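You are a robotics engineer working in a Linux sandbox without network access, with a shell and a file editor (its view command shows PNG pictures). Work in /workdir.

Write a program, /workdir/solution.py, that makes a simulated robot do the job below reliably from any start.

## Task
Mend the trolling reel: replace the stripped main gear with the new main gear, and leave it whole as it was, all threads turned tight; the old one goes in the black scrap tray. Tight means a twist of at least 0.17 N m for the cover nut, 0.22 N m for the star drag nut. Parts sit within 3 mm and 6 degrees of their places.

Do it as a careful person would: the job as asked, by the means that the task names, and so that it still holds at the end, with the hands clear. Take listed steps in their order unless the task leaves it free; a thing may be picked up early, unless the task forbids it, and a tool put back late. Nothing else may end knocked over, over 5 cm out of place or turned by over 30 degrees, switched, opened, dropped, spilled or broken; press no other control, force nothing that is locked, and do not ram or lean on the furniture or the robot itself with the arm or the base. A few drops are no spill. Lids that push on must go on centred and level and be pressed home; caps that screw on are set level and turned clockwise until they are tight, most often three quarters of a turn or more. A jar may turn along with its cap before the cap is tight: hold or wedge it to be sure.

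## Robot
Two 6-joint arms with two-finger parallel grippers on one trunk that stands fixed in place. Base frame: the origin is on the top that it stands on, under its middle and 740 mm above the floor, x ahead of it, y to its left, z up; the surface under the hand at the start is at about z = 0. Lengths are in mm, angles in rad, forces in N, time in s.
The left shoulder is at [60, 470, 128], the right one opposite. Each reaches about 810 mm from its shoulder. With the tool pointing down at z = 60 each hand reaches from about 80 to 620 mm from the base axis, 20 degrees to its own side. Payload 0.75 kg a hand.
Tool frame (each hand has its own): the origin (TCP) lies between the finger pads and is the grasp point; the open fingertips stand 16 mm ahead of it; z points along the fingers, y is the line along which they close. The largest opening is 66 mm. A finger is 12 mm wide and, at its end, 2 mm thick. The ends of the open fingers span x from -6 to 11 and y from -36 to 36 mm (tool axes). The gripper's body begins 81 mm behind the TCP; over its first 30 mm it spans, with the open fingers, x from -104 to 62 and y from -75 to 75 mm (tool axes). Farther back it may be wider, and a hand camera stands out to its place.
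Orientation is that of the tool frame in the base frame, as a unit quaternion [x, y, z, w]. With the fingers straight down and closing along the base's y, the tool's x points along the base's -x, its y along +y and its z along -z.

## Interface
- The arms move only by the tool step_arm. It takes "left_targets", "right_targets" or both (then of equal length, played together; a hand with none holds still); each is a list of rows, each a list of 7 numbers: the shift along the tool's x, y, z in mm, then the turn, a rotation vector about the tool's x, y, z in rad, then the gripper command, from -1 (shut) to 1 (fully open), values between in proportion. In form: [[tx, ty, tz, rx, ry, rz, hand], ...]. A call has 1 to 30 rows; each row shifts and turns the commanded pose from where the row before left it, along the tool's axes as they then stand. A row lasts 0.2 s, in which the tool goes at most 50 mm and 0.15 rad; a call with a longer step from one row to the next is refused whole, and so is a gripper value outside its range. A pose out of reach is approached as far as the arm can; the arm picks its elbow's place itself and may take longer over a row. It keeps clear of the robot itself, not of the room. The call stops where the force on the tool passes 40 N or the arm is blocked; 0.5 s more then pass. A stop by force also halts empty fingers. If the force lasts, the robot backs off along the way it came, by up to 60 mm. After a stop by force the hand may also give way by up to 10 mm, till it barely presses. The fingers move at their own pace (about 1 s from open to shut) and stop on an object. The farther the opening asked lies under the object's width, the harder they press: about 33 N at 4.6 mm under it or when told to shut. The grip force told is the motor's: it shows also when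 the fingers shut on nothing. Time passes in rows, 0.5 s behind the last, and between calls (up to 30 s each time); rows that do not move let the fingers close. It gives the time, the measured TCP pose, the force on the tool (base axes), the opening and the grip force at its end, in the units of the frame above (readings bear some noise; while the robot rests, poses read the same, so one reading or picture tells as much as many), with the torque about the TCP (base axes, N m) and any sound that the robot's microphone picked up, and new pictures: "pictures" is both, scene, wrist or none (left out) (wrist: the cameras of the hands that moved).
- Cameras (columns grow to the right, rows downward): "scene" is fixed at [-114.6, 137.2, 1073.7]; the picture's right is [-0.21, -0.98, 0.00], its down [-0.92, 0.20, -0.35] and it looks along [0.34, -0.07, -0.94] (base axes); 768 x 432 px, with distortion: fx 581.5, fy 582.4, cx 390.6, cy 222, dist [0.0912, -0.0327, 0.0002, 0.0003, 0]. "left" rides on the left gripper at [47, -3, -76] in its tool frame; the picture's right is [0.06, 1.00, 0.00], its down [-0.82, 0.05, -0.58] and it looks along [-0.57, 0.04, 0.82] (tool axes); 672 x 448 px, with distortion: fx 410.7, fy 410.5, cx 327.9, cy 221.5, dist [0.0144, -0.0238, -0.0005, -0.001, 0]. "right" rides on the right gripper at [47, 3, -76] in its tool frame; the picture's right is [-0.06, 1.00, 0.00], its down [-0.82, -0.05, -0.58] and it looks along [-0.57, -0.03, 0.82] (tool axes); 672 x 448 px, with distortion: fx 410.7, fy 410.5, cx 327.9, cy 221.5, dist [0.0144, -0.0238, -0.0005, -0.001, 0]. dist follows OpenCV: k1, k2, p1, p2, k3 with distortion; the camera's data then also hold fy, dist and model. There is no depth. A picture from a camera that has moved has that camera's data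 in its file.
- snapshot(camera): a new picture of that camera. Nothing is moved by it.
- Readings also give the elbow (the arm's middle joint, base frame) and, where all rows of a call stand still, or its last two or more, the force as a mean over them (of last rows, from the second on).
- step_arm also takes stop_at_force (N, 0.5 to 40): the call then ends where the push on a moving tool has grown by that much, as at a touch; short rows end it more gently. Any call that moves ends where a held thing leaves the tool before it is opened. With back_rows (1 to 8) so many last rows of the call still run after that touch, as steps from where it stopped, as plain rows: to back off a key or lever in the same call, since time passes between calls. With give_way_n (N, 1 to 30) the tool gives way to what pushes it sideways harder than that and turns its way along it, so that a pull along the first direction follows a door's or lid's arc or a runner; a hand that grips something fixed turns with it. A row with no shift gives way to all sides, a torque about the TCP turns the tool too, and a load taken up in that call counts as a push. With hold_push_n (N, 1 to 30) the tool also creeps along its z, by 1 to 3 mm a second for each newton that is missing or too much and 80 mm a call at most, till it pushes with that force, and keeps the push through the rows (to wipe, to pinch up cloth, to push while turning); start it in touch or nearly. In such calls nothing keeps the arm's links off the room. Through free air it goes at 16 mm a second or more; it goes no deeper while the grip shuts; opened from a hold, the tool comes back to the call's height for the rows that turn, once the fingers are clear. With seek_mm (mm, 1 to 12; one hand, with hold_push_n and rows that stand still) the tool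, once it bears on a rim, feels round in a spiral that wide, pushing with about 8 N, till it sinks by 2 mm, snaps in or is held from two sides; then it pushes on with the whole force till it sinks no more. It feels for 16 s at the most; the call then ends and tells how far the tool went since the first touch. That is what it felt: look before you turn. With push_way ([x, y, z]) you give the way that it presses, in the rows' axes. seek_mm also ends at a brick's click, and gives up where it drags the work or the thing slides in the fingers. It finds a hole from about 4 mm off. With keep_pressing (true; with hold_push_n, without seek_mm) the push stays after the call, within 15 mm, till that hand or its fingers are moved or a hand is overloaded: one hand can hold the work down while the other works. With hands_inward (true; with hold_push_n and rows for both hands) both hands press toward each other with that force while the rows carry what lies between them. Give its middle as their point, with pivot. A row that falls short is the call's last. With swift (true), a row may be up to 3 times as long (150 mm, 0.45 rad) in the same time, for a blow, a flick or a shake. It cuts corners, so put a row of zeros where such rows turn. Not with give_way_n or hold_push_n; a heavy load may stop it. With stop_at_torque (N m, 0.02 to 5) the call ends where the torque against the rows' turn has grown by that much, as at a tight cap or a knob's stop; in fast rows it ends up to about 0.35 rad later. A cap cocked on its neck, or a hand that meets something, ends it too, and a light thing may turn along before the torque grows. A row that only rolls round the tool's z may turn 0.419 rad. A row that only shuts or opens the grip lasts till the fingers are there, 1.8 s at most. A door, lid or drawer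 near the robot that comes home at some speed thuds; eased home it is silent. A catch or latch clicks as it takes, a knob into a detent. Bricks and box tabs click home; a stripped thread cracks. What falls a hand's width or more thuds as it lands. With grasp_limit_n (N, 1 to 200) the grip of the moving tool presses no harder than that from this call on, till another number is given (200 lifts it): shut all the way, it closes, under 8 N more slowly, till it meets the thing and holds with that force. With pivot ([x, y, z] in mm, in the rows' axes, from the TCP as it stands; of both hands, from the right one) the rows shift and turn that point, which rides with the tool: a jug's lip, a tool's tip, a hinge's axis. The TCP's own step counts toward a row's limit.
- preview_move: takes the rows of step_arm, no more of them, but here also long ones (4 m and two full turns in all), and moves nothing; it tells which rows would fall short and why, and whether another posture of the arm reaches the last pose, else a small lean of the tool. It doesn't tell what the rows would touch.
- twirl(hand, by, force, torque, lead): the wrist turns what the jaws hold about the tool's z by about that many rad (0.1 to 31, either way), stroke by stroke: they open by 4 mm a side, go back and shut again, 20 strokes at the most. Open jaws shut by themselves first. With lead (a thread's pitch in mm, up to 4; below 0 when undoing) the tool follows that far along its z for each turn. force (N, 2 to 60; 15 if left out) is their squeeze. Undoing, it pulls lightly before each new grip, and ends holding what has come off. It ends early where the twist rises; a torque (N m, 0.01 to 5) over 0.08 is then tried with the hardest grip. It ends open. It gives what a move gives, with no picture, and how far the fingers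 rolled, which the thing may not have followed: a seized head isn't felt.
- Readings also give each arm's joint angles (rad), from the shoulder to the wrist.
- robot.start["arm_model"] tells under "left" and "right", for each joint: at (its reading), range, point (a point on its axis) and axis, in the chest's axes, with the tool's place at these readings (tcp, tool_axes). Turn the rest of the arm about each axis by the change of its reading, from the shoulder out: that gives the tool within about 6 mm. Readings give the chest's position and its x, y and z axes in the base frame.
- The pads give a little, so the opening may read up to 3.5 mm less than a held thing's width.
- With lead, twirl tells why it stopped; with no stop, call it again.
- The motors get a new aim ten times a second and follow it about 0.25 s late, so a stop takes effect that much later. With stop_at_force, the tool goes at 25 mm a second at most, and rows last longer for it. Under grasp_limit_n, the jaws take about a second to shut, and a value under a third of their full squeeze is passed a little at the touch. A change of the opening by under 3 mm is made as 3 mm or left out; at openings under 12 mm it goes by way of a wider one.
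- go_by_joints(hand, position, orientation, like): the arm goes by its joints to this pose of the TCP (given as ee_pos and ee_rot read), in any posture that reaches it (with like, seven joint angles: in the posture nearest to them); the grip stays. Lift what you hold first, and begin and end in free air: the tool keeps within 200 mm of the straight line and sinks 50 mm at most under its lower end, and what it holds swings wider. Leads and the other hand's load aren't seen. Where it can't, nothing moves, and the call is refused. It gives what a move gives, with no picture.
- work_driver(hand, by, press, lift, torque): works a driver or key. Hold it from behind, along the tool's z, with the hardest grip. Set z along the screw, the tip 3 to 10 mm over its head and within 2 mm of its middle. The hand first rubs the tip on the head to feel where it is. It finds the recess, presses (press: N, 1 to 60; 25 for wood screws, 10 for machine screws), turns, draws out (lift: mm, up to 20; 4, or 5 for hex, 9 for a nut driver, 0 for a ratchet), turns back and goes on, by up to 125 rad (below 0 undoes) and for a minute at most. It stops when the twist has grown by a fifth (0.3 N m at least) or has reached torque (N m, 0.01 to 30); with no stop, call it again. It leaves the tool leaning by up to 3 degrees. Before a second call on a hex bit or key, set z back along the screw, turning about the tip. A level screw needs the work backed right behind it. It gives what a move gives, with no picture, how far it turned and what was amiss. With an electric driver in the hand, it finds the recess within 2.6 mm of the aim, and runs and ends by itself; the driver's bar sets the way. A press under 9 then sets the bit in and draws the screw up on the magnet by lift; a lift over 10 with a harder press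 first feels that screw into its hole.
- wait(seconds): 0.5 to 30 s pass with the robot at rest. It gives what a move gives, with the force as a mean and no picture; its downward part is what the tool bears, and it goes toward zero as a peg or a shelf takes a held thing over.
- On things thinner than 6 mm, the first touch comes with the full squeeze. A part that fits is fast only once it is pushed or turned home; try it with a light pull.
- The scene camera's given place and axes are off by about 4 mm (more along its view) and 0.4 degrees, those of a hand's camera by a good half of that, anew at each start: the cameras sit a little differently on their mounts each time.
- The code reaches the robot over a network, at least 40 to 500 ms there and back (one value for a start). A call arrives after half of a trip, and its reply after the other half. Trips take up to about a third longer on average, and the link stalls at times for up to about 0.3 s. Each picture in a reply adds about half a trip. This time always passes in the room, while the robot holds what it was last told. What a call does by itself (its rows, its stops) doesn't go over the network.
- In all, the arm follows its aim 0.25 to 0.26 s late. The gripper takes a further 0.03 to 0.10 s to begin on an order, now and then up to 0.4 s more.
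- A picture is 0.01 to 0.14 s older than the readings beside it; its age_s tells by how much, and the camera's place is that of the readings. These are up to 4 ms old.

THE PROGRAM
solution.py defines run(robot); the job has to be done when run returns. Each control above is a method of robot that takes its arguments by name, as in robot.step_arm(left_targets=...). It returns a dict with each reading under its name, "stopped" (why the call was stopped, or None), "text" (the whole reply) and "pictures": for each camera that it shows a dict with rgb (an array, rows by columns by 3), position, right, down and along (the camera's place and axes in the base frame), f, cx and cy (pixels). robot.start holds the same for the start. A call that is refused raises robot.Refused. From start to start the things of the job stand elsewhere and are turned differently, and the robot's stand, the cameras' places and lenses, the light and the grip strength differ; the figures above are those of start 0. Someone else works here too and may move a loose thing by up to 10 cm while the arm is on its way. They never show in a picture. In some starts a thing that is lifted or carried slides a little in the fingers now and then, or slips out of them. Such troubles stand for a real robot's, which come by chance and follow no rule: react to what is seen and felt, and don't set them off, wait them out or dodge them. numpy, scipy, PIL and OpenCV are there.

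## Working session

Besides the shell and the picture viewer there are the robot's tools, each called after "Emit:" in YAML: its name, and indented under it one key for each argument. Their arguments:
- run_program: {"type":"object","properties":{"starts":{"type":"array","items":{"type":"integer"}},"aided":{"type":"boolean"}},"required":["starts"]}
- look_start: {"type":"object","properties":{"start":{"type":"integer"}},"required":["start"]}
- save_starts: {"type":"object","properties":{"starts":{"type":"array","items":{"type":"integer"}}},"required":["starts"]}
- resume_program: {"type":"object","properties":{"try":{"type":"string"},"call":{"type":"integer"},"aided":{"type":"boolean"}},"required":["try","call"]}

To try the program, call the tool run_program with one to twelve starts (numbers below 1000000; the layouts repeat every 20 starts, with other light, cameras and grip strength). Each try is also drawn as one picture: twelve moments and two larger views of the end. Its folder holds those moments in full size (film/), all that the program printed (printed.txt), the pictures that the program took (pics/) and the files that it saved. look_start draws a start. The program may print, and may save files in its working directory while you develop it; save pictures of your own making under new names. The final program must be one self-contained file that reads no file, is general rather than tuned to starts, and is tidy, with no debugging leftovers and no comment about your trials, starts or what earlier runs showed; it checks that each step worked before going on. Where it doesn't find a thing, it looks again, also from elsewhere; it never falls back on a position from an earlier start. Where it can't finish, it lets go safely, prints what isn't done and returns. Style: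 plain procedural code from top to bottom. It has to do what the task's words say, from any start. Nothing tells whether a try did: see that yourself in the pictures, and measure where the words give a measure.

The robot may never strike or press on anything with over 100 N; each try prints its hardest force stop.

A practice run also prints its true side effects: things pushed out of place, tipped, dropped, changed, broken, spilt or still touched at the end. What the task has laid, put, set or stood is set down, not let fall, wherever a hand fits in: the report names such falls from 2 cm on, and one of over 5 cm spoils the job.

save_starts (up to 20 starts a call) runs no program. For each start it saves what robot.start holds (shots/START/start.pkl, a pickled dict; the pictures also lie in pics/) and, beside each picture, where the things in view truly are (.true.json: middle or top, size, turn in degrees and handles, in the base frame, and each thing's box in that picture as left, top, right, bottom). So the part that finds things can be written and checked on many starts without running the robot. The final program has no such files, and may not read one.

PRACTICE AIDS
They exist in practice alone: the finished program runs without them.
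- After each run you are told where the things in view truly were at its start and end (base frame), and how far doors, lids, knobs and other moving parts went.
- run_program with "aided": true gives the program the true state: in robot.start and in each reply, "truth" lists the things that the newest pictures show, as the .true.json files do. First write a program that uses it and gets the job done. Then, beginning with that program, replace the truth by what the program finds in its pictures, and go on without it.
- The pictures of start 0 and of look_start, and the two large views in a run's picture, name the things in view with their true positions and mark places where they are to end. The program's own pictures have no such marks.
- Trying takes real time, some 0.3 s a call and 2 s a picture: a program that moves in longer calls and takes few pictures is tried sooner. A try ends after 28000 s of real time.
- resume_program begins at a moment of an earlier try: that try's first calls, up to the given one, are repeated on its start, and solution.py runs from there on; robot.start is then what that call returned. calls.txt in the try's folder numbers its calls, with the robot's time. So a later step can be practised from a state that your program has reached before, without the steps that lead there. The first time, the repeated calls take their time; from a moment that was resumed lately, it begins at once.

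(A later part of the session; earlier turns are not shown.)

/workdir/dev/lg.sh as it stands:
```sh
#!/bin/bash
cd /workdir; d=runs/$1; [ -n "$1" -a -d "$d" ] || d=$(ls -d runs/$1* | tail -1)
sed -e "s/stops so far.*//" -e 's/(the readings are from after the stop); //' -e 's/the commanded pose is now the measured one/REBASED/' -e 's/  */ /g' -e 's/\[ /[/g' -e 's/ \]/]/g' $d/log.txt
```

```bash
cd /workdir/dev && cat see.py work.py
```

```text
from ctl import *

REEL_TOP = frame((0, 0, 150))
WIDE = (14, 14, 12, 10, 10, 8, 8, 6, 6, 4, 4, 3, 3, 2, 2)
NEAR = (8, 8, 6, 6, 4, 3, 3, 2, 2, 1.5, 1.5)


def look(robot, arm):
    cam = dict(robot.snapshot(camera=arm['side'])['pictures'][arm['side']])
    cam['q'] = inverse(arm['chain'], camera_pose(cam) @ inv(arm['given mount']), arm['q'])
    cam['T'] = true_pose(arm, cam['q']) @ arm['mount']
    cam['hand'] = finger_items(inv(arm['mount']), arm['width'])
    return cam


def placed(solids, T):
    out = []
    for s in solids:
        e, R = s['edges'], T[:3, :3]
        s = dict(s, points=apply(T, s['points']), edges=np.c_[apply(T, e[:, :3]), e[:, 3:6] @ R.T, e[:, 6:9] @ R.T, e[:, 9:12] @ R.T, e[:, 12]])
        if s['planes'] is not None:
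            normals = s['planes'][:, :3] @ R.T
            s.update(planes=np.c_[normals, s['planes'][:, 3] - normals @ T[:3, 3]], middle=apply(T, s['middle']))
        out.append(s)
    return out


def reel_shape(job):
    return [s for name, T in job['on reel'].items() for s in placed(SHAPES[name], T)]


def learn(job, arm, q, seen, H, moved):
    """Kalman step on the arm's joint and tool errors and the reel's place, from the reel's top seen in the camera's frame."""
    def miss(x):
        R = job['reel'] @ frame(x[12:15], x[15]) @ REEL_TOP
        return untwist(inv(seen) @ inv(true_pose(arm, q, x[:12]) @ arm['mount']) @ R)

    P = arm['doubt'] + np.diag(np.r_[np.zeros(12), moved, moved, min(moved, 0.7), moved / 80] ** 2)
    x = np.r_[arm['errors'], 0, 0, 0, 0]
    r = miss(x)
    J = np.transpose([(miss(x + 1e-4 * d) - r) / 1e-4 for d in np.eye(16)])
    K = P @ J.T @ inv(J @ P @ J.T + inv(H) + np.diag(np.square([.3, .3, .3, .003, .003, .003])))
    x -= K @ r
    arm['doubt'] = P - K @ J @ P
    arm['errors'], job['reel'] = x[:12], job['reel'] @ frame(x[12:15], x[15])


def see_reel(robot, job, arm, sigmas=NEAR, moved=1.5):
    cam = look(robot, arm)
    others = cam['hand'] + ([(SHAPES[arm['held']], inv(arm['mount']) @ arm['hold'])] if arm['held'] else [])
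    guess = inv(cam['T']) @ job['reel'] @ REEL_TOP
    seen, score, H = fit_pose(cam, placed(reel_shape(job), inv(REEL_TOP)), guess, sigmas, [8, 8, 8, .05, .05, .05], others)
    if score > 0.55:
        learn(job, arm, cam['q'], seen, H, moved)
    cam['T'] = true_pose(arm, cam['q']) @ arm['mount']
    cam['reel'] = seen @ inv(REEL_TOP)
    dbg('see', round(score, 2), untwist(inv(guess) @ seen) * (1, 1, 1, 57, 57, 57), untwist(inv(inv(cam['T']) @ job['reel'] @ REEL_TOP) @ seen) * (1, 1, 1, 57, 57, 57))
    keep(cam, job, arm)
    return score > 0.55


def see_held(robot, job, arm):
    cam = look(robot, arm)
    tool = inv(arm['mount'])
    seen, score, H = fit_pose(cam, placed(SHAPES[arm['held']], arm['hold']), tool, NEAR, [1, .5, .5, .01, .02, .01], cam['hand'])
    dbg('held', arm['held'], round(score, 2), untwist(inv(tool) @ seen) * (1, 1, 1, 57, 57, 57))
    keep(cam, job, arm, 'held', [(arm['held'], tool @ arm['hold'])])
    return score > 0.5


def see_part(robot, job, arm, name):
    cam = look(robot, arm)
    guess = inv(cam['T']) @ job['lying'][name]
    seen, score, H = fit_pose(cam, SHAPES[name], guess, WIDE, [8, 8, 2, .01, .01, .1], cam['hand'])
    dbg('part', name, round(score, 2), untwist(inv(guess) @ seen) * (1, 1, 1, 57, 57, 57), (cam['T'] @ seen)[:3, 3])
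    if score > 0.5:
        job['lying'][name] = cam['T'] @ seen
    keep(cam, job, arm, 'part', [(name, seen)])
    return score > 0.5
from see import *

PITCH, THREAD = 1.25, 8.0
CLEAR = 203.0
TURN = 2 * np.pi
# turn of the hand against the part, opening, height of the fingertips over the part's underside, width when held
GRIPS = dict(cap=(0, 34, 3.5, 17.6), crank=(0, 38, 3, 21), star=(0, 66, 3, 37), sleeve=(0, 34, 3.5, 16.4),
             nut=(0, 33, 15.5, 22.6), cover=(-np.pi / 2, 53, 41, 41), drum=(0, 54, 3, 37), old=(0, 40, 11, 22), new=(0, 40, 11, 22))
SPOTS = dict(star=(270, -465), drum=(345, -465), cap=(240, -550), sleeve=(290, -550), nut=(340, -550), crank=(285, -625), cover=(445, -590))
SYMMETRY = dict(star=np.pi / 3, crank=np.pi, cover=TURN)
TIGHT = dict(nut=0.32, star=0.40)


def grasp(name, turn=0.0):
    """The tool's pose in the frame of a part that it holds."""
    return down((0, 0, GRIPS[name][2]), np.pi + GRIPS[name][0] + turn) @ frame((-PAD, 0, -TIP))


def raised(T, z):
    return frame((0, 0, z)) @ T


def over_reel(job, p, turn):
    return job['reel'] @ down(p, np.pi + turn)


def travel(robot, job, arm, T, within=None):
    """Goes to T, as low as the things on the way allow."""
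    below = TIP + (GRIPS[arm['held']][2] if arm['held'] else 0)
    A, B = wanted(arm)[:2, 3], T[:2, 3]
    path = A + np.linspace(0, 1, 41)[:, None] * (B - A)
    by_reel = np.linalg.norm(path - job['reel'][:2, 3], axis=1) < (200 if arm['held'] == 'cover' else 165)
    high, low = CLEAR + below, 65 + below
    if np.linalg.norm(B - A) > 25:
        floor = high if by_reel.any() else low
        for _ in range(3):
            if true_pose(arm)[2, 3] < floor - 4:
                rise(robot, arm, max(floor, wanted(arm)[2, 3] + floor - true_pose(arm)[2, 3]), 25)
        if by_reel.any() and not by_reel[-1]:
            edge = wanted(arm)
            edge[:2, 3] = path[np.flatnonzero(by_reel)[-1]]
            move(robot, arm, edge)
            floor = low
        if T[2, 3] < floor - 4:
            move(robot, arm, raised(T, floor - T[2, 3]))
    move(robot, arm, T, within)


def go_home(robot, job, arm):
    T = down((300, arm['shoulder'][1], 300), 0)
    if wanted(arm)[2, 3] < 230:
        rise(robot, arm, 240)
    move(robot, arm, T)


def calibrate(robot, job, arm):
    views = (((15, -35, 262), -0.9), ((20, 0, 255), 0), ((15, 20, 255), 0.7), ((0, -30, 240), -1.5))
    for n, (p, turn) in enumerate(views):
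        side = frame() if arm['side'] == 'right' else frame((-40, 0, 0), np.pi)
        move(robot, arm, job['reel'] @ side @ down(p, np.pi + turn))
        if n == 0:
            feel_slack(robot, arm)
        see_reel(robot, job, arm, WIDE)
    dbg('errors', np.degrees(arm['errors'][:6]), arm['errors'][6:9], job['reel'][:3, 3])


def check_hold(arm):
    if abs(arm['width'] - GRIPS[arm['held']][3]) > 4:
        raise Trouble('lost the ' + arm['held'])


def reach_for(robot, job, arm, name, turn=0.0):
    """Brings the open fingers round a part that is on the reel."""
    def goal():
        return job['reel'] @ job['on reel'][name] @ grasp(name, turn)

    arm['grip'] = OPEN
    travel(robot, job, arm, raised(goal(), max(22, 222 - goal()[2, 3])))
    see_reel(robot, job, arm)
    arm['grip'] = GRIPS[name][1]
    move(robot, arm, raised(goal(), 16), 1.5, 20)
    see_reel(robot, job, arm)
    move(robot, arm, goal(), 0.9, 5)
    state('at ' + name, arm)


def take_hold(robot, arm, name, P):
    set_grip(robot, arm, 0)
    state('grip ' + name, arm)
    arm['held'], arm['hold'] = name, inv(true_pose(arm)) @ P
    arm['hold'][1, 3] = 0
    dbg('hold', untwist(arm['hold'] @ grasp(name)) * (1, 1, 1, 57, 57, 57))
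    check_hold(arm)
    anchor(robot, arm)


def draw_off(robot, job, arm):
    rise(robot, arm, wanted(arm)[2, 3] + 14, 3)
    state('drawn', arm)
    if arm['held'] == 'cover':
        rise(robot, arm, wanted(arm)[2, 3] + 60, 8)
    rise(robot, arm, CLEAR + 5 + TIP + GRIPS[arm['held']][2], 8)
    state('up', arm)
    check_hold(arm)
    see_held(robot, job, arm)


def let_go(robot, arm):
    anchor(robot, arm)
    set_grip(robot, arm, GRIPS[arm['held']][1])
    arm['held'] = None
    state('open', arm)


def set_down(robot, job, arm, p, heading=0.0):
    name = arm['held']
    T = down((0, 0, 0), heading)
    T[:3, 3] = p - apply(T, arm['hold'][:3, 3])
    travel(robot, job, arm, raised(T, 30))
    check_hold(arm)
    see_held(robot, job, arm)
    move(robot, arm, raised(T, 8), 2, 8)
    lower(robot, arm, 25)
    check_hold(arm)
    job['lying'][name] = true_pose(arm) @ arm['hold']
    dbg('set', name, job['lying'][name][:3, 3])
    let_go(robot, arm)
    rise(robot, arm, wanted(arm)[2, 3] + 45, 10)
    set_grip(robot, arm, OPEN)
    see_part(robot, job, arm, name)


def pull_off(robot, job, arm, name):
    reach_for(robot, job, arm, name)
    take_hold(robot, arm, name, job['reel'] @ job['on reel'].pop(name))
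    draw_off(robot, job, arm)


def unscrew(robot, job, arm, name):
    stroke = 1.8
    turned, seat, turn = 0.0, job['on reel'][name], -stroke / 2
    if name == 'star':
        roll = posture(arm, job['reel'] @ seat @ grasp(name))[5]
        turn = -np.floor((2.85 - roll) / (np.pi / 3)) * np.pi / 3
        stroke = np.floor((roll - turn + 2.85) / (np.pi / 3)) * np.pi / 3
    reach_for(robot, job, arm, name, turn)
    while turned < 9 * TURN:
        set_grip(robot, arm, 0)
        state('grip', arm)
        z, hold = arm['read'][2, 3], inv(true_pose(arm)) @ job['reel'] @ job['on reel'][name] @ frame(yaw=turn)
        pull = dict(hold_push_n=2, push_way=[0, 0, -1], rest=5) if turned + stroke > 5.5 * TURN else {}
        spin(robot, arm, -stroke, PITCH, stop_at_torque=0.9 if turned == 0 else 0.5, **pull)
        turned += stroke
        state('roll %.2f' % (turned / 6.283), arm)
        job['on reel'][name] = raised(seat, min(PITCH * turned / TURN, THREAD))
        if pull:
            anchor(robot, arm)
        if pull and arm['read'][2, 3] > z + 4 + PITCH * stroke / TURN:
            break
        set_grip(robot, arm, GRIPS[name][1])
        spin(robot, arm, stroke)
        if name == 'star' or round(turned / stroke) % 3 == 0:
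            see_reel(robot, job, arm)
        settle(robot, arm, job['reel'] @ job['on reel'][name] @ grasp(name, turn), 1.5)
    else:
        raise Trouble('the %s does not come off' % name)
    arm['held'], arm['hold'] = name, hold
    arm['hold'][1, 3] = 0
    job['on reel'].pop(name)
    draw_off(robot, job, arm)


def pick_up(robot, job, arm, name, heading=0.0):
    def part():
        P = job['lying'][name]
        turn = heading - heading_of(P @ grasp(name))
        period = SYMMETRY.get(name)
        P = P @ frame(yaw=round(turn / period) * period if period else turn)
        return frame(P[:3, 3], np.arctan2(P[1, 0], P[0, 0]))

    arm['grip'] = OPEN
    travel(robot, job, arm, raised(part() @ grasp(name), 55))
    if not see_part(robot, job, arm, name):
        raise Trouble('no ' + name)
    move(robot, arm, raised(part() @ grasp(name), 22), 1.5, 15)
    see_part(robot, job, arm, name)
    arm['grip'] = GRIPS[name][1]
    move(robot, arm, part() @ grasp(name), 0.8, 6)
    take_hold(robot, arm, name, part())
    see_held(robot, job, arm)
    job['lying'].pop(name)
    rise(robot, arm, wanted(arm)[2, 3] + 20, 5)
    check_hold(arm)


def slide_on(robot, job, arm, turn, stop):
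    """Threads the held part on its shaft and lowers it until it rests, at about the height stop."""
    name = arm['held']
    x, y, _ = SEATS[name]
    tip = 143.8 if name == 'nut' else 192.0 - (38 if name == 'cover' else 0)

    def goal(z, dx=0.0, dy=0.0):
        return job['reel'] @ frame((x + dx, y + dy, z), turn) @ inv(arm['hold'])

    def height():
        return (inv(job['reel']) @ true_pose(arm) @ arm['hold'])[2, 3]

    travel(robot, job, arm, goal(CLEAR + 10))
    check_hold(arm)
    see_held(robot, job, arm)
    see_reel(robot, job, arm)
    if tip < 190:
        move(robot, arm, goal(tip + 20), 1.5, 12)
    for dx, dy in ((0, 0), (1.2, 0), (-1.2, 0), (0, 1.2), (0, -1.2), (0, 0)):
        move(robot, arm, goal(tip + 8, dx, dy), 1.0, 6)
        see_reel(robot, job, arm, moved=0.7)
        move(robot, arm, goal(tip + 3, dx, dy), 0.5, 2)
        state('over tip', arm)
        if not lower(robot, arm, height() - tip + 6, 2) or height() < tip - 3.5:
            break
        dbg('MISSED', name, height() - tip)
        shot(robot, job, arm, 'miss')
        check_hold(arm)
        move(robot, arm, goal(tip + 14), None, 5)
    else:
        raise Trouble('the %s does not go on' % name)
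    while height() > stop + 12:
        if lower(robot, arm, 8, 8):
            dbg('CAUGHT', name, height())
            break
    lower(robot, arm, 30)
    dbg('rests', name, round(height() - stop, 1))
    shot(robot, job, arm, 'rests')
    check_hold(arm)
    return height() - stop


def leave(robot, job, arm, turn=0.0):
    name = arm['held']
    job['on reel'][name] = frame(SEATS[name], turn)
    let_go(robot, arm)
    rise(robot, arm, wanted(arm)[2, 3] + 20, 6)
    rise(robot, arm, 232, 15)
    set_grip(robot, arm, OPEN)
    see_reel(robot, job, arm)


def put_on(robot, job, arm, name):
    pick_up(robot, job, arm, name, np.pi / 2 if name == 'new' else 0)
    slide_on(robot, job, arm, 0, SEATS[name][2] + (4 if name == 'cap' else 0))
    if name == 'cap':
        for _ in range(8):
            follow(robot, arm, [raised(wanted(arm), -2)])
            state('press', arm)
            if arm['force'][2] > 30:
                break
        rise(robot, arm, wanted(arm)[2, 3] + 5)
    leave(robot, job, arm)


def screw_on(robot, job, arm, name):
    pick_up(robot, job, arm, name)
    stroke, turn = 1.8, 0.9
    if name == 'star':
        stroke, turn = 5 * np.pi / 3, posture(arm, job['reel'] @ frame(SEATS[name]) @ grasp(name))[5] + 2.62
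    slide_on(robot, job, arm, turn, SEATS[name][2] + THREAD)
    anchor(robot, arm)
    turned, running = 0.0, []
    while turned < 9 * TURN:
        push = dict(hold_push_n=2) if turned < TURN else {}
        roll = arm['q'][5]
        done = spin(robot, arm, stroke, PITCH, 0.3 if turned + stroke < 5 * TURN else 0.12, stop_at_torque=0.15, **push)
        turned += arm['q'][5] - roll
        state('roll %.2f' % (turned / 6.283), arm)
        if push:
            anchor(robot, arm)
        if not done:
            break
        running.append(arm['torque'][2])
        set_grip(robot, arm, GRIPS[name][1])
        spin(robot, arm, -stroke)
        job['on reel'][name] = frame(np.add(SEATS[name], (0, 0, max(THREAD - PITCH * turned / TURN, 0))), turn)
        arm['held'] = None
        if name == 'star' or round(turned / stroke) % 3 == 1:
            see_reel(robot, job, arm)
        arm['held'] = name
        settle(robot, arm, job['reel'] @ job['on reel'][name] @ grasp(name), 1.5)
        set_grip(robot, arm, 0)
        state('grip', arm)
    for _ in range(12):
        if arm['torque'][2] - np.median(running) > TIGHT[name]:
            break
        spin(robot, arm, 0.04)
        state('tight', arm)
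    shot(robot, job, arm, 'tight')
    P = inv(job['reel']) @ true_pose(arm) @ inv(grasp(name))
    leave(robot, job, arm, np.arctan2(P[1, 0], P[0, 0]))
```

```bash
cd /workdir/dev && cat harness.py y2.py bundle.py
```

```text
import pickle, glob, os, time
np.set_printoptions(precision=2, suppress=True, linewidth=200)
DEV = dict(calls=0, shots=0, reply=None, job=None, truths={})
def dbg(*a):
    with open('log.txt', 'a') as f: print(f"[{DEV['calls']}]", *a, file=f)
def keep(cam, job, arm, tag='', show=()):
    c = {k: v for k, v in cam.items() if k not in ('edge', 'hand', 'rgb')}
    c['png'] = cv2.imencode('.png', cam['rgb'])[1]; c['show'] = list(show)
    pickle.dump(dict(cam=c, reel=job.get('reel'), on=dict(job.get('on reel', {})), lying=dict(job.get('lying', {})), width=arm['width'], mount=arm['mount'], side=arm['side'], tag=tag, held=arm['held'], hold=arm.get('hold'),
                     truth=DEV['reply'].get('truth')), open(f"cam_{DEV['calls']:03d}.pkl", 'wb'))
def truth(name):
    return DEV['truths'].get(name)
def tr(name):
    t = truth(name); return t and (t['centre'], t['yaw'], t['tilt'])
class Counting:
    def __init__(s, robot): s._r = robot; s.start = robot.start; s.Refused = robot.Refused; s._see(robot.start)
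    def _see(s, r):
        DEV['reply'] = r
        for t in r.get('truth') or ():
            if 'centre' in t: DEV['truths'][t['name']] = t
    def __getattr__(s, n):
        def f(**k):
            r = getattr(s._r, n)(**k); DEV['calls'] += 1; s._see(r)
            for l in r['text'].split('\n'):
                if 'heard' in l: dbg('HEARD', l[:200])
            return r
        return f
def checkpoint(job, name):
    pickle.dump((job, DEV['calls'], DEV.get('truths')), open(f"ck_{DEV['calls']:04d}.pkl", 'wb')); dbg('== checkpoint', name, 'call', DEV['calls'], 'cpu', round(time.process_time()))
def resumed(robot):
    if robot.start['clock'] > 0:
        import base64, zlib
        job, DEV['calls'], DEV['truths'] = pickle.loads(zlib.decompress(base64.b64decode(SAVED))); DEV['job'] = job; return job
def state(tag, arm):
    T = true_pose(arm); job = DEV['job']
    if job and np.linalg.norm(T[:2, 3] - job['reel'][:2, 3]) < 120: T = inv(job['reel']) @ T
    extra = [l[:150] for l in arm['text'].split('\n') if not l.startswith(('left_', 'right_', 'chest', 'clock', 'truth', 'right joints', 'left joints'))]
    dbg(tag, 'pad', apply(T, (PAD, 0, TIP)).round(1), 'z', (T[:2, 2] * 57.3).round(1), 'lag', (gap(arm['read'], arm['aim']) * (1, 1, 1, 57, 57, 57)).round(1), 'w', arm['width'], 'F', arm['force'], arm['torque'], 'roll', round(arm['q'][5], 2), *extra)
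def shot(robot, job, arm, tag=''):
    cam = look(robot, arm); keep(cam, job, arm, tag); return cam
def run(robot):
    robot = Counting(robot); job = resumed(robot)
    if not job:
        t = truth('trolling reel')
        job = DEV['job'] = {'reel': frame((*t['centre'][:2], 0), np.radians(t['yaw'])) @ frame((30, 0, 0)), 'on reel': {n: frame(p) for n, p in SEATS.items() if n != 'new'}, 'lying': {}, 'done': 0}
        job['right'] = new_arm(robot, 'right'); job['left'] = new_arm(robot, 'left')
    right, left = job['right'], job['left']
    def start():
        go_home(robot, job, left); robot.snapshot(camera='scene'); calibrate(robot, job, right)
    def off(name):
        (unscrew if name in ('star', 'nut') else pull_off)(robot, job, right, name)
        set_down(robot, job, right, (*SPOTS[name], 0) if name != 'old' else (*truth('black scrap tray')['centre'][:2], 4), 0 if name != 'old' else np.pi / 2)
    def hand_over():
        go_home(robot, job, right); calibrate(robot, job, left)
        job['lying']['new'] = frame((*truth('new main gear')['centre'][:2], 4))
        pick_up(robot, job, left, 'new', -0.8)
        c = apply(job['reel'], (-30, 0, 0)); corners = apply(job['reel'], [(x, y, 0) for x in np.linspace(-130, 70, 11) for y in (-75, 75)])
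        x = next(x for x in np.arange(c[0] + 115, 600, 5) if np.linalg.norm(corners[:, :2] - (x, 0), axis=1).min() > 42)
        set_down(robot, job, left, (x, 0, 0), -np.pi / 2); go_home(robot, job, left)
    def on(name):
        (screw_on if name in ('star', 'nut') else put_on)(robot, job, right, name)
    steps = [(start,)] + [(off, n) for n in 'cap crank star sleeve nut cover drum old'.split()] + [(hand_over,)] + [(on, n) for n in 'new drum cover nut sleeve star crank cap'.split()]
    try:
        for f, *a in steps[job['done']:]:
            f(*a); job['done'] += 1; checkpoint(job, ' '.join([f.__name__] + a))
        go_home(robot, job, right); print('done', DEV['calls'])
    except Trouble as e:
        print('TROUBLE', e, DEV['calls'], 'step', job['done']); dbg('TROUBLE', e)
        for arm in (right, left):
            if wanted(arm)[2, 3] < 280: arm['grip'] = OPEN; go_home(robot, job, arm)
    robot.snapshot(camera='scene'); robot.snapshot(camera='right')
    dbg([(t['name'], t['centre'], t['yaw'], t['tilt']) for t in DEV['truths'].values()])
from util import *
from scipy.spatial import cKDTree
def bundle(model,P,free,views,poses,spread,sigmas,psd=3.0,verbose=True):
    """model(P)->dict name->solids. views: list of dict(cam, items=[(names,posekey,pre,post)], others=[(solids,T)]); item pose in cam = pre@poses[key]@post"""
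    P=dict(P); P0=dict(P); keys=list(poses); prior={k:poses[k].copy() for k in keys}
    nf=len(free); N=nf+6*len(keys); ix={k:nf+6*i for i,k in enumerate(keys)}
    for sigma in sigmas:
        M=model(P); pert=[]
        for f in free:
            Q=dict(P); Q[f]+=0.004; pert.append(model(Q))
        disp={}
        for name in M:
            e=np.vstack([s['edges'] for s in M[name]]); D=np.zeros((len(e),nf,3))
            for j,Mp in enumerate(pert):
                e2=np.vstack([s['edges'] for s in Mp[name]])
                if e2.shape==e.shape and np.allclose(e2,e,atol=1e-9): continue
                d,i=cKDTree(e2[:,:3]).query(e[:,:3]); D[:,j]=np.where((d<0.05)[:,None],(e2[i,:3]-e[:,:3])/0.004,0)
            disp[name]=(cKDTree(e[:,:3]),D) if len(e) else None
        H=np.zeros((N,N)); b=np.zeros(N); scores=[]; sq=[]
        for v in views:
            cam=v['cam']; its=[(n,k,pre@poses[k]@post,post) for names,k,pre,post in v['items'] for n in names]
            ws=ss=0
            for i,(n,k,T,post) in enumerate(its):
                if disp[n] is None: continue
                oth=[(M[a],Tb) for j,(a,_,Tb,_) in enumerate(its) if j!=i]+list(v.get('others',()))
                own,step=visible_edges(cam,M[n],T,oth)
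                if len(own)<2: continue
                p=apply(T,own); uv,normal,miss,w,share=edge_misses(cam,p,step@T[:3,:3].T,sigma)
                g=pixel_jacobian(cam,p,normal)@T[:3,:3]
                Jd=np.einsum('ijk,ik->ij',disp[n][1][disp[n][0].query(own)[1]],g)
                g2=g@post[:3,:3].T; J=np.c_[Jd,g2,np.cross(apply(post,own),g2)]
                cols=np.r_[np.arange(nf),ix[k]+np.arange(6)]; Jw=J.T*(w/max(sigma,1.)**2)
                H[np.ix_(cols,cols)]+=Jw@J; b[cols]+=Jw@miss; ws+=w.sum(); ss+=share.sum(); sq.append(((w*miss**2).sum(),w.sum()))
            v['score']=ws/(ss+1e-9); scores.append(v['score'])
        for j,f in enumerate(free): H[j,j]+=1/psd**2; b[j]-=(P[f]-P0[f])/psd**2
        for k in keys:
            s=1/np.square(spread(k) if callable(spread) else spread); i=ix[k]; H[i:i+6,i:i+6]+=np.diag(s); b[i:i+6]-=s*untwist(inv(prior[k])@poses[k])
        x=np.linalg.solve(H,b)
        for j,f in enumerate(free): P[f]+=x[j]
        for k in keys: poses[k]=poses[k]@twist(x[ix[k]:ix[k]+6])
        sq=np.sum(sq,0)
        if verbose: print(sigma,'score %.3f min %.2f rms %.2f'%(np.mean(scores),np.min(scores),np.sqrt(sq[0]/sq[1])),flush=True)
    sd=np.sqrt(np.diag(np.linalg.inv(H)))
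    if verbose: print(', '.join(f'{f}={P[f]:.2f}({sd[j]:.2f})' for j,f in enumerate(free)))
    return P
```

```bash
cd /workdir && ls runs | tail -30 && ./dev/lg.sh 022_start2 | cut -c1-230 | head -120
```

```text
005_start0
005_start7
006_start0
006_start7
007_start0
008_start0
009_start0
010_start0
011_start0
012_start0
013_start0
013_start7
014_start0
015_start0
016_start0
017_start0
018_start0
019_start0
020_start0
021_start0
021_start1
021_start17
022_start0
022_start17
022_start2
022_start3
023_start1
023_start17
023_start3
023_start8
[0] mount right 0.84 [-0.06 -0.09 -1.27 0. -0. -0.01]
[0] mount left 0.85 [-0.02 0.46 2.04 -0. -0. 0.]
[5] slack [-27.31 -3.56]
[6] see 0.82 [-0.79 0.5 -3.77 0.26 -0.17 -1.12] [0. -0.02 -0.01 0.01 0.01 0.]
[8] see 0.82 [-1.1 0.06 -0.2 0.27 0.19 0.17] [-0.04 -0.01 -0.05 0.08 0.06 0.01]
[10] see 0.8 [-0.35 0.1 0.34 0.32 -0.09 0.04] [-0.01 0. 0.05 0.13 -0.03 0.01]
[12] see 0.82 [1.11 0.35 -0.33 -0.01 0.02 -0.13] [0.03 0.02 -0.06 -0.01 0.02 -0.]
[12] errors [-0.1 -0.23 -0.35 0.4 0.7 -0.72] [0.13 0.14 -0.38] [162.99 -73.24 -0.19]
[12] == checkpoint start call 12 cpu 2
[14] see 0.81 [-0.32 0.01 0.08 -0.01 0.05 0.15] [-0.01 0. 0.01 -0.01 0.04 0.]
[16] settle 1 [-0.15 0.19 2.79 -0.02 0.38 -0.19]
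[17] see 0.81 [-0.12 -0.06 0.17 -0.01 0.07 0.01] [-0.01 -0. 0.03 -0.01 0.05 0.]
[20] settle 2 [0.47 0.85 0.22 -0.04 -0.27 -0.17]
[20] at cap pad [0.9 -0.5 183.3] z [-0. -0.3] lag [-0.3 1.4 3. 0.4 0.4 -0.2] w 34.1 F [-2.4 -5.8 -2.7] [0.16 -0.13 0.01] roll -0.15
[21] grip cap pad [0.8 0.2 183.3] z [0.1 -0.3] lag [-1. 1.4 3. 0.5 0.3 -0.2] w 17.5 F [-0.7 -5.1 0.1] [0.17 -0.13 0.04] roll -0.16
[21] hold [-0.83 0.12 -0.22 0.35 -0.07 0.17]
[23] HEARD heard: pop
[23] drawn pad [2.6 -0.1 191.4] z [1. -0.6] lag [0.2 0.6 13. 1.8 -0.5 -0.1] w 17.5 F [-0.8 -0.3 -4.] [0.18 -0.06 0.02] roll -0.16 heard: pop
[24] up pad [3.1 -0.4 207.5] z [0.8 -0.6] lag [0.2 -0.2 15. 2.2 -0.7 -0.1] w 17.5 F [0.2 -0.4 -3.5] [0.2 -0.03 0.01] roll -0.16
[25] held cap 0.81 [0.68 -0.15 -0.09 0.15 -0.29 -0.01]
[29] held cap 0.82 [0.6 -0.13 0.07 0.11 -0.3 -0.01]
[30] settle 0 [0.23 -0.53 -1.46 0.04 0.26 0.18]
[31] lower pad [238.9 -549.6 10.5] z [0.3 -0.] lag [1.6 -1. -0.1 -0.1 -0.2 0.2] w 17.5 F [0.5 0.9 2.9] [0.11 0.13 -0.06] roll -0.39
[32] lower pad [239.3 -549.5 8.4] z [0.1 -0.] lag [1.2 -1. -0.5 -0.1 -0.3 0.2] w 17.5 F [1. 0.9 3.1] [0.15 0.14 -0.03] roll -0.39
[33] lower pad [239.8 -550. 6.1] z [0.3 -0.] lag [0.7 -0.5 -0.7 -0.1 -0.2 0.2] w 17.5 F [0.4 0.5 3.9] [0.15 0.15 -0.08] roll -0.39
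[34] lower pad [240. -550. 3.9] z [0.3 -0.1] lag [0.6 -0.6 -1. -0.1 -0.2 0.2] w 17.5 F [-2.8 1. 12.7] [0.17 0.28 -0.04] roll -0.39
[34] set cap [240.83 -549.96 0.6]
[36] open pad [240.5 -549.6 4.4] z [0.4 -0.3] lag [1.8 -1.4 3. -0.2 -0.8 0.] w 33.6 F [-0.3 -0.2 1.3] [0.07 0.1 -0.05] roll -0.38
[39] part cap 0.86 [0.5 -1.32 -0.16 -0.11 0.08 0.15] [240.34 -548.64 0.43]
[39] == checkpoint off cap call 39 cpu 2
[42] see 0.8 [1.34 -0.27 0.01 -0.06 0.17 -0.18] [0.04 -0.01 -0. -0.05 0.14 -0.]
[44] settle 1 [-0.17 -0.39 0.43 0.32 -0.11 -0.02]
[45] see 0.81 [0.02 0.2 0.09 -0.05 0.07 0.03] [-0. 0.01 0.01 -0.04 0.06 0.]
[48] settle 2 [0.07 0.4 1.23 -0.07 -0. 0.03]
[48] at crank pad [0.4 -0. 171.8] z [-0.1 -0.] lag [0.1 2. 6.2 1.1 -0.3 0.1] w 38.4 F [-0.4 -0.2 0.] [-0.04 0.1 0.01] roll -0.15
[49] grip crank pad [0.4 -0.2 171.8] z [-0.1 -0.] lag [0.3 2. 6.2 1.1 -0.3 0.1] w 20.9 F [-1.6 -3.3 -0.1] [0.15 -0.13 -0.01] roll -0.15
[49] hold [-0.43 0.01 -1.23 0.01 0.07 -0.03]
[51] drawn pad [0.9 -0.4 183.1] z [0.3 -0.1] lag [-0.2 -1. 13.6 1.9 -0.5 -0.] w 20.9 F [1.1 3.5 -3.4] [0.15 0.01 0.01] roll -0.15
[52] up pad [2.2 -0.7 204.5] z [0.6 -0.1] lag [0.1 -0.5 17.3 2.1 -0.6 -0.] w 20.9 F [0.2 2.4 -3.9] [0.19 0.01 0.03] roll -0.15
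[53] held crank 0.81 [0.55 -0.07 -0.48 0.08 0.03 0.09]
[57] held crank 0.82 [0.44 -0.05 -0.12 0.17 -0.44 0.15]
[58] settle 0 [-0.58 -0.99 -2.01 0.04 0.16 -0.09]
[59] lower pad [285.3 -624.2 8.7] z [0.2 -0.] lag [0.5 -1.7 0.6 -0.2 -0.2 -0.1] w 20.9 F [0.4 -0.5 3.1] [0.14 0.12 -0.02] roll -0.58
[60] lower pad [285.1 -624. 5.5] z [0.2 -0.] lag [0.8 -1.8 1.3 -0.2 -0.2 -0.1] w 20.9 F [0. -0.3 2.9] [0.17 0.1 -0.07] roll -0.58
[61] lower pad [285.1 -624.1 3.7] z [0.2 -0.] lag [0.8 -1.7 0.6 -0.2 -0.2 -0.1] w 20.9 F [0.4 0.4 2.1] [0.18 0.11 -0.02] roll -0.58
[62] lower pad [285.3 -624.1 2.1] z [0.2 -0.1] lag [0.6 -1.7 -0.3 -0.2 -0.2 -0.1] w 20.9 F [-0.5 0.2 9.8] [0.27 0.18 -0.02] roll -0.58
[62] set crank [285.69 -624.11 0.36]
[64] open pad [284.9 -623.8 1.8] z [0.2 -0.1] lag [2.5 -1.7 5. -0.6 -0.8 0.1] w 37.9 F [4.5 -2.5 -1.5] [0.08 0.19 0.03] roll -0.58
[67] part crank 0.85 [0.57 0.32 -0.18 -0.12 0.12 -0.22] [285.11 -624.43 0.18]
[67] == checkpoint off crank call 67 cpu 3
[70] see 0.81 [0.2 -0.94 -0.03 0. -0.01 -0.12] [0. -0.03 -0. 0. -0. -0.]
[71] settle 0 [-0.7 1.16 -1.18 -0.07 -0.06 -0.35]
[72] see 0.79 [-0.31 0.26 0.6 0.08 0.09 0.1] [-0.01 0.01 0.09 0.06 0.06 0.01]
[74] settle 1 [0.01 -0.42 -0.16 0.03 0.13 0.26]
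[74] at star pad [-0.4 0. 161.1] z [0. 0.1] lag [-0.6 0.2 2.1 0.5 -0.1 0.1] w 66.0 F [0.1 -0.4 2.5] [-0.16 0.13 0.01] roll 1.94
[75] grip pad [-0.4 0.2 161.] z [0. 0.1] lag [-0.8 0.2 2.2 0.5 -0.1 0.1] w 37.0 F [0.8 -0.9 5.5] [-0.18 -0.11 0.03] roll 1.94
[76] roll 0.67 pad [-0. 1.6 162.9] z [-0.1 -0.1] lag [-2. 0.3 1. 0.2 -0. 0.8] w 36.5 F [0.1 1.2 7.8] [0.12 0.05 -0.04] roll -2.22
[79] see 0.78 [0.09 -0.22 -0.02 0.06 -0.01 -0.34] [0. -0.01 -0. 0.05 -0.01 -0.01]
[80] settle 1 [0.87 1.1 -0.34 -0. 0.01 0.15]
[81] grip pad [-0.4 0.6 165.1] z [-0.9 0.3] lag [-1.4 -1.1 11.9 1.4 -0.1 -0.] w 35.5 F [2.7 7.6 -3.7] [-0.24 0.08 0.] roll 1.95
[82] roll 1.33 pad [2. 1.2 166.5] z [-0.1 -0.1] lag [-1.6 0.6 11.3 2. -0.4 1.] w 35.3 F [3.1 7.1 1.4] [-0.44 0.06 -0.06] roll -2.21
[85] see 0.77 [1.93 -0.04 -0.19 -0.13 -0.06 -0.58] [0.07 -0. -0.03 -0.11 -0.05 -0.02]
[89] settle 4 [0.05 0.53 1.23 0.31 -0.08 -0.15]
[90] grip pad [-0.7 0.3 161.4] z [-0. -0.1] lag [-0.3 1.9 5.7 0.7 -0.2 0.1] w 38.4 F [2.1 -0.5 1.9] [-0.25 0.21 -0.04] roll 1.95
[91] roll 2.00 pad [-0. 1.3 162.2] z [1.1 0.1] lag [-1.1 1.8 5.7 1.6 0.1 0.8] w 38.4 F [0.5 0.3 5.5] [-0.19 -0.26 -0.08] roll -2.21
[94] see 0.78 [-0.36 -0.81 0.18 0.04 -0.05 -0.26] [-0.01 -0.03 0.03 0.03 -0.04 -0.01]
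[97] settle 3 [0.29 0.56 1.12 -0.06 -0.08 0.07]
[98] grip pad [-1. 0.2 161.9] z [0.1 -0.1] lag [-0.3 0.6 4.5 0.5 -0.2 0.3] w 38.6 F [-0.6 0.1 1.1] [0.03 -0.02 -0.01] roll 1.96
[99] roll 2.67 pad [0.4 2. 162.8] z [0.9 0.] lag [-1.9 1.3 4.4 1.2 0.1 0.8] w 38.4 F [1.3 2.9 6.1] [-0.16 -0.25 -0.05] roll -2.2
[102] see 0.77 [-0.11 -0.33 0.26 0.02 -0.04 0.02] [-0. -0.01 0.04 0.02 -0.03 0.]
[104] settle 2 [-0.2 0.05 -3.03 -0.38 0.03 0.22]
[105] grip pad [-0.3 0.7 167.3] z [-0.5 0.] lag [-1.5 1.6 2.5 0.5 -0.2 0.3] w 35.8 F [-0.8 -1.1 2.6] [0.11 -0.19 0.02] roll 1.96
[106] roll 3.33 pad [0.3 1.8 168.2] z [-0. -0.] lag [-2.4 1.7 2.4 0.8 -0. 0.8] w 35.5 F [1.3 2.8 10.3] [-0.52 -0.05 -0.06] roll -2.2
[109] see 0.77 [0.29 0.4 -0.32 -0.02 -0.08 -0.26] [0.01 0.01 -0.04 -0.02 -0.07 -0.01]
[111] settle 2 [0.24 0.92 -2.26 -0.25 0.1 0.19]
[112] grip pad [-0.2 0.6 167.5] z [-0.5 0.] lag [-0.3 0.1 2.6 0.4 -0. 0.1] w 36.0 F [-0.3 2.2 2.5] [0.08 -0.19 -0.04] roll 1.97
[113] roll 4.00 pad [0.2 1.3 168.7] z [-0.3 -0.2] lag [-1. 0. 2.2 0.4 -0.1 0.6] w 35.5 F [2.4 7. 8.1] [-0.41 0.07 -0.04] roll -2.2
[116] see 0.76 [0.5 -0.13 -0.07 -0.09 -0.13 -0.43] [0.02 -0.01 -0.01 -0.08 -0.11 -0.02]
[118] settle 2 [-0.06 1.52 0.51 0.14 -0.14 0.39]
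[119] grip pad [-0.6 0.1 166.4] z [-0.3 0.1] lag [-0. 1.2 4.3 0.6 -0.1 -0.] w 37.0 F [0. 2.7 2.4] [-0.12 -0.12 -0.06] roll 1.98
[120] roll 4.67 pad [0.2 1.7 167.7] z [0.5 0.] lag [-1.4 1.5 3.8 1.1 -0.1 0.8] w 36.5 F [2.3 5. 6.5] [-0.49 0.15 -0.04] roll -2.18
[123] see 0.76 [0.18 -0.04 0.06 -0.12 -0.11 -0.25] [0.01 -0.01 0.01 -0.11 -0.1 -0.01]
[125] settle 2 [0.09 0.97 -0.71 -0.26 0.13 0.4]
[126] grip pad [-0.3 0.3 167.9] z [-0.5 0.1] lag [-0. 1.5 3. 0.3 0.2 -0.1] w 36.5 F [0.6 1.5 2.6] [0.04 -0.2 -0.02] roll 1.98
[127] roll 5.33 pad [0.3 1.5 169.1] z [0.2 -0.4] lag [-1.3 1.6 2.5 0.8 -0.2 0.8] w 36.2 F [2.2 6. 9.2] [-0.75 0.05 -0.07] roll -2.18
[130] see 0.75 [0.22 -0.31 -0.3 -0.15 -0.18 -0.39] [0.01 -0.02 -0.04 -0.14 -0.17 -0.02]
[133] settle 3 [-0.93 0.3 -0.84 -0.1 -0.04 0.28]
[134] grip pad [-0.6 0.3 168.2] z [-0.4 0.2] lag [-0.5 1.7 1. 0.1 0. 0.1] w 37.0 F [-0.1 -0.2 4.8] [-0.02 0.03 0.04] roll 1.98
[135] roll 6.00 pad [-0.1 1.7 170.] z [1.4 -0.2] lag [-1.9 1.3 -0. 1.6 -0.4 0.6] w 36.5 F [0.6 1.6 -9.7] [0.16 -0.04 -0.06] roll -2.19
[139] see 0.77 [0.1 0.04 -0.01 -0.1 -0.14 0.32] [0.01 -0. 0. -0.09 -0.13 0.]
[140] settle 1 [1.12 0.83 -1.51 -0.83 0.34 -0.15]
[141] grip pad [-0.3 0.4 170.7] z [-1.5 0.4] lag [-2.2 -0.9 10.7 1.2 -0.1 0.4] w 36.2 F [2. 9.7 -1.5] [-0.31 -0.17 -0.01] roll 1.98
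[142] roll 6.67 pad [1.2 0.8 181.1] z [-0.8 0.3] lag [-2.3 -0.2 1.1 1.7 -0.1 0.7] w 36.0 F [2.4 6.4 -5.4] [0.22 0.03 0.02] roll -2.19
[144] drawn pad [2.1 1.2 190.8] z [-0.5 0.1] lag [-0.6 0.1 11.1 1.2 -0.4 -0.1] w 36.0 F [0.9 0.3 -4.8] [0.21 -0.05 0.] roll -2.2
[145] up pad [3.2 1. 205.6] z [-0.2 0.1] lag [-0.3 0.7 12.1 1.6 -0.5 -0.1] w 36.0 F [-1.1 -0.9 -3.5] [0.21 0.03 0.01] roll -2.2
[146] held star 0.77 [-0.37 -0.19 -0.43 -0.14 1.17 -0.13]
[151] held star 0.79 [-0.68 -0.16 -0.16 0.22 2.36 -0.06]
[152] settle 0 [-0.33 -0.4 -1.03 0.07 0.22 0.04]
[153] lower pad [270.6 -464.5 11.9] z [0.2 -0.1] lag [1. -0.5 0.5 0.1 -0.2 0.] w 35.8 F [0.7 -0.4 2.9] [0.07 0.18 -0.05] roll 0.04
[154] lower pad [270.6 -464.4 9.5] z [0.2 -0.1] lag [1. -0.5 0.4 0.1 -0.2 0.] w 35.8 F [0.4 -0.2 2.6] [0.03 0.21 -0.05] roll 0.04
[155] lower pad [270.6 -464.4 7.2] z [0.2 -0.1] lag [1. -0.5 0.2 0.1 -0.2 0.1] w 35.8 F [0.5 -0.4 2.7] [0.07 0.2 -0.02] roll 0.04
[156] lower pad [271.2 -464.5 6.3] z [0.3 -0.1] lag [0.5 -0.4 -1.4 0.1 -0.1 0.1] w 35.8 F [-3.3 0.3 13.6] [0.15 0.23 -0.02] roll 0.04
[156] set star [271.04 -464.56 1.05]
[158] open pad [271.6 -465.6 6.7] z [0.3 -0.2] lag [2. 1.1 3.4 0.1 -1. 0.1] w 65.8 F [-1.8 -0.1 0.6] [-0.04 -0.01 0.04] roll 0.04
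[161] part star 0.83 [-0.44 -12.62 -1.29 -0.51 -0.76 2.64] [271.52 -451.98 -0.58]
[161] == checkpoint off star call 161 cpu 5
[164] see 0.82 [0.59 0.44 0.11 0.06 -0.01 1.35] [0.02 0.02 0.02 0.06 -0.01 0.06]
[165] settle 0 [0.25 0.22 -1.65 0.24 -0.19 0.05]
[166] see 0.79 [0.04 0.38 0.24 0.04 0. 0.1] [0. 0.01 0.03 0.03 0. 0.01]
[172] settle 5 [-0.05 0.79 0.47 0.41 -0.04 0.]
[172] at sleeve pad [0.9 0.1 145.1] z [0.4 0.] lag [-0.1 2.1 7.9 1.3 -0.2 0.] w 33.8 F [-1.4 -5.1 -2.8] [0.22 0. 0.02] roll -0.13
[173] grip sleeve pad [0.7 -0.1 146.3] z [0.4 0.] lag [0.1 1.9 6.7 1.3 -0.2 0.] w 16.6 F [-3. -4.9 0.] [0.14 -0.14 0.] roll -0.13
[173] hold [-0.62 -0. 0.72 -0.01 -0.41 -0.]
[175] drawn pad [1.4 -0.5 155.5] z [0.8 -0.1] lag [0.2 -0.3 15.6 1.9 -0.5 -0.1] w 16.6 F [0.5 2. -5.5] [0.24 -0.01 0.01] roll -0.13
[176] up pad [2.8 -1. 206.7] z [1.2 -0.1] lag [0.5 -0.4 15.3 2.3 -0.6 -0.1] w 16.6 F [0.5 1.3 -3.5] [0.18 -0.03 0.01] roll -0.13
[177] held sleeve 0.83 [0.45 -0.12 0.22 0.11 -1. -0.01]
[181] held sleeve 0.84 [0.68 -0.11 0.8 0.08 -0.96 -0.01]
[182] settle 0 [-0.01 0.08 -1.7 0.15 0.19 0.25]
[183] lower pad [289.7 -550.4 11.6] z [0.2 -0.2] lag [0.9 -0. 0. 0. -0.2 0.3] w 16.6 F [-0.3 -0.4 2.8] [0.11 0.18 -0.06] roll -0.31
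[184] lower pad [290.1 -550. 8.5] z [0.1 -0.] lag [0.5 -0.4 0.6 -0.1 -0.3 0.3] w 16.6 F [-0.2 -0.9 2.8] [0.09 0.15 -0.04] roll -0.31
```

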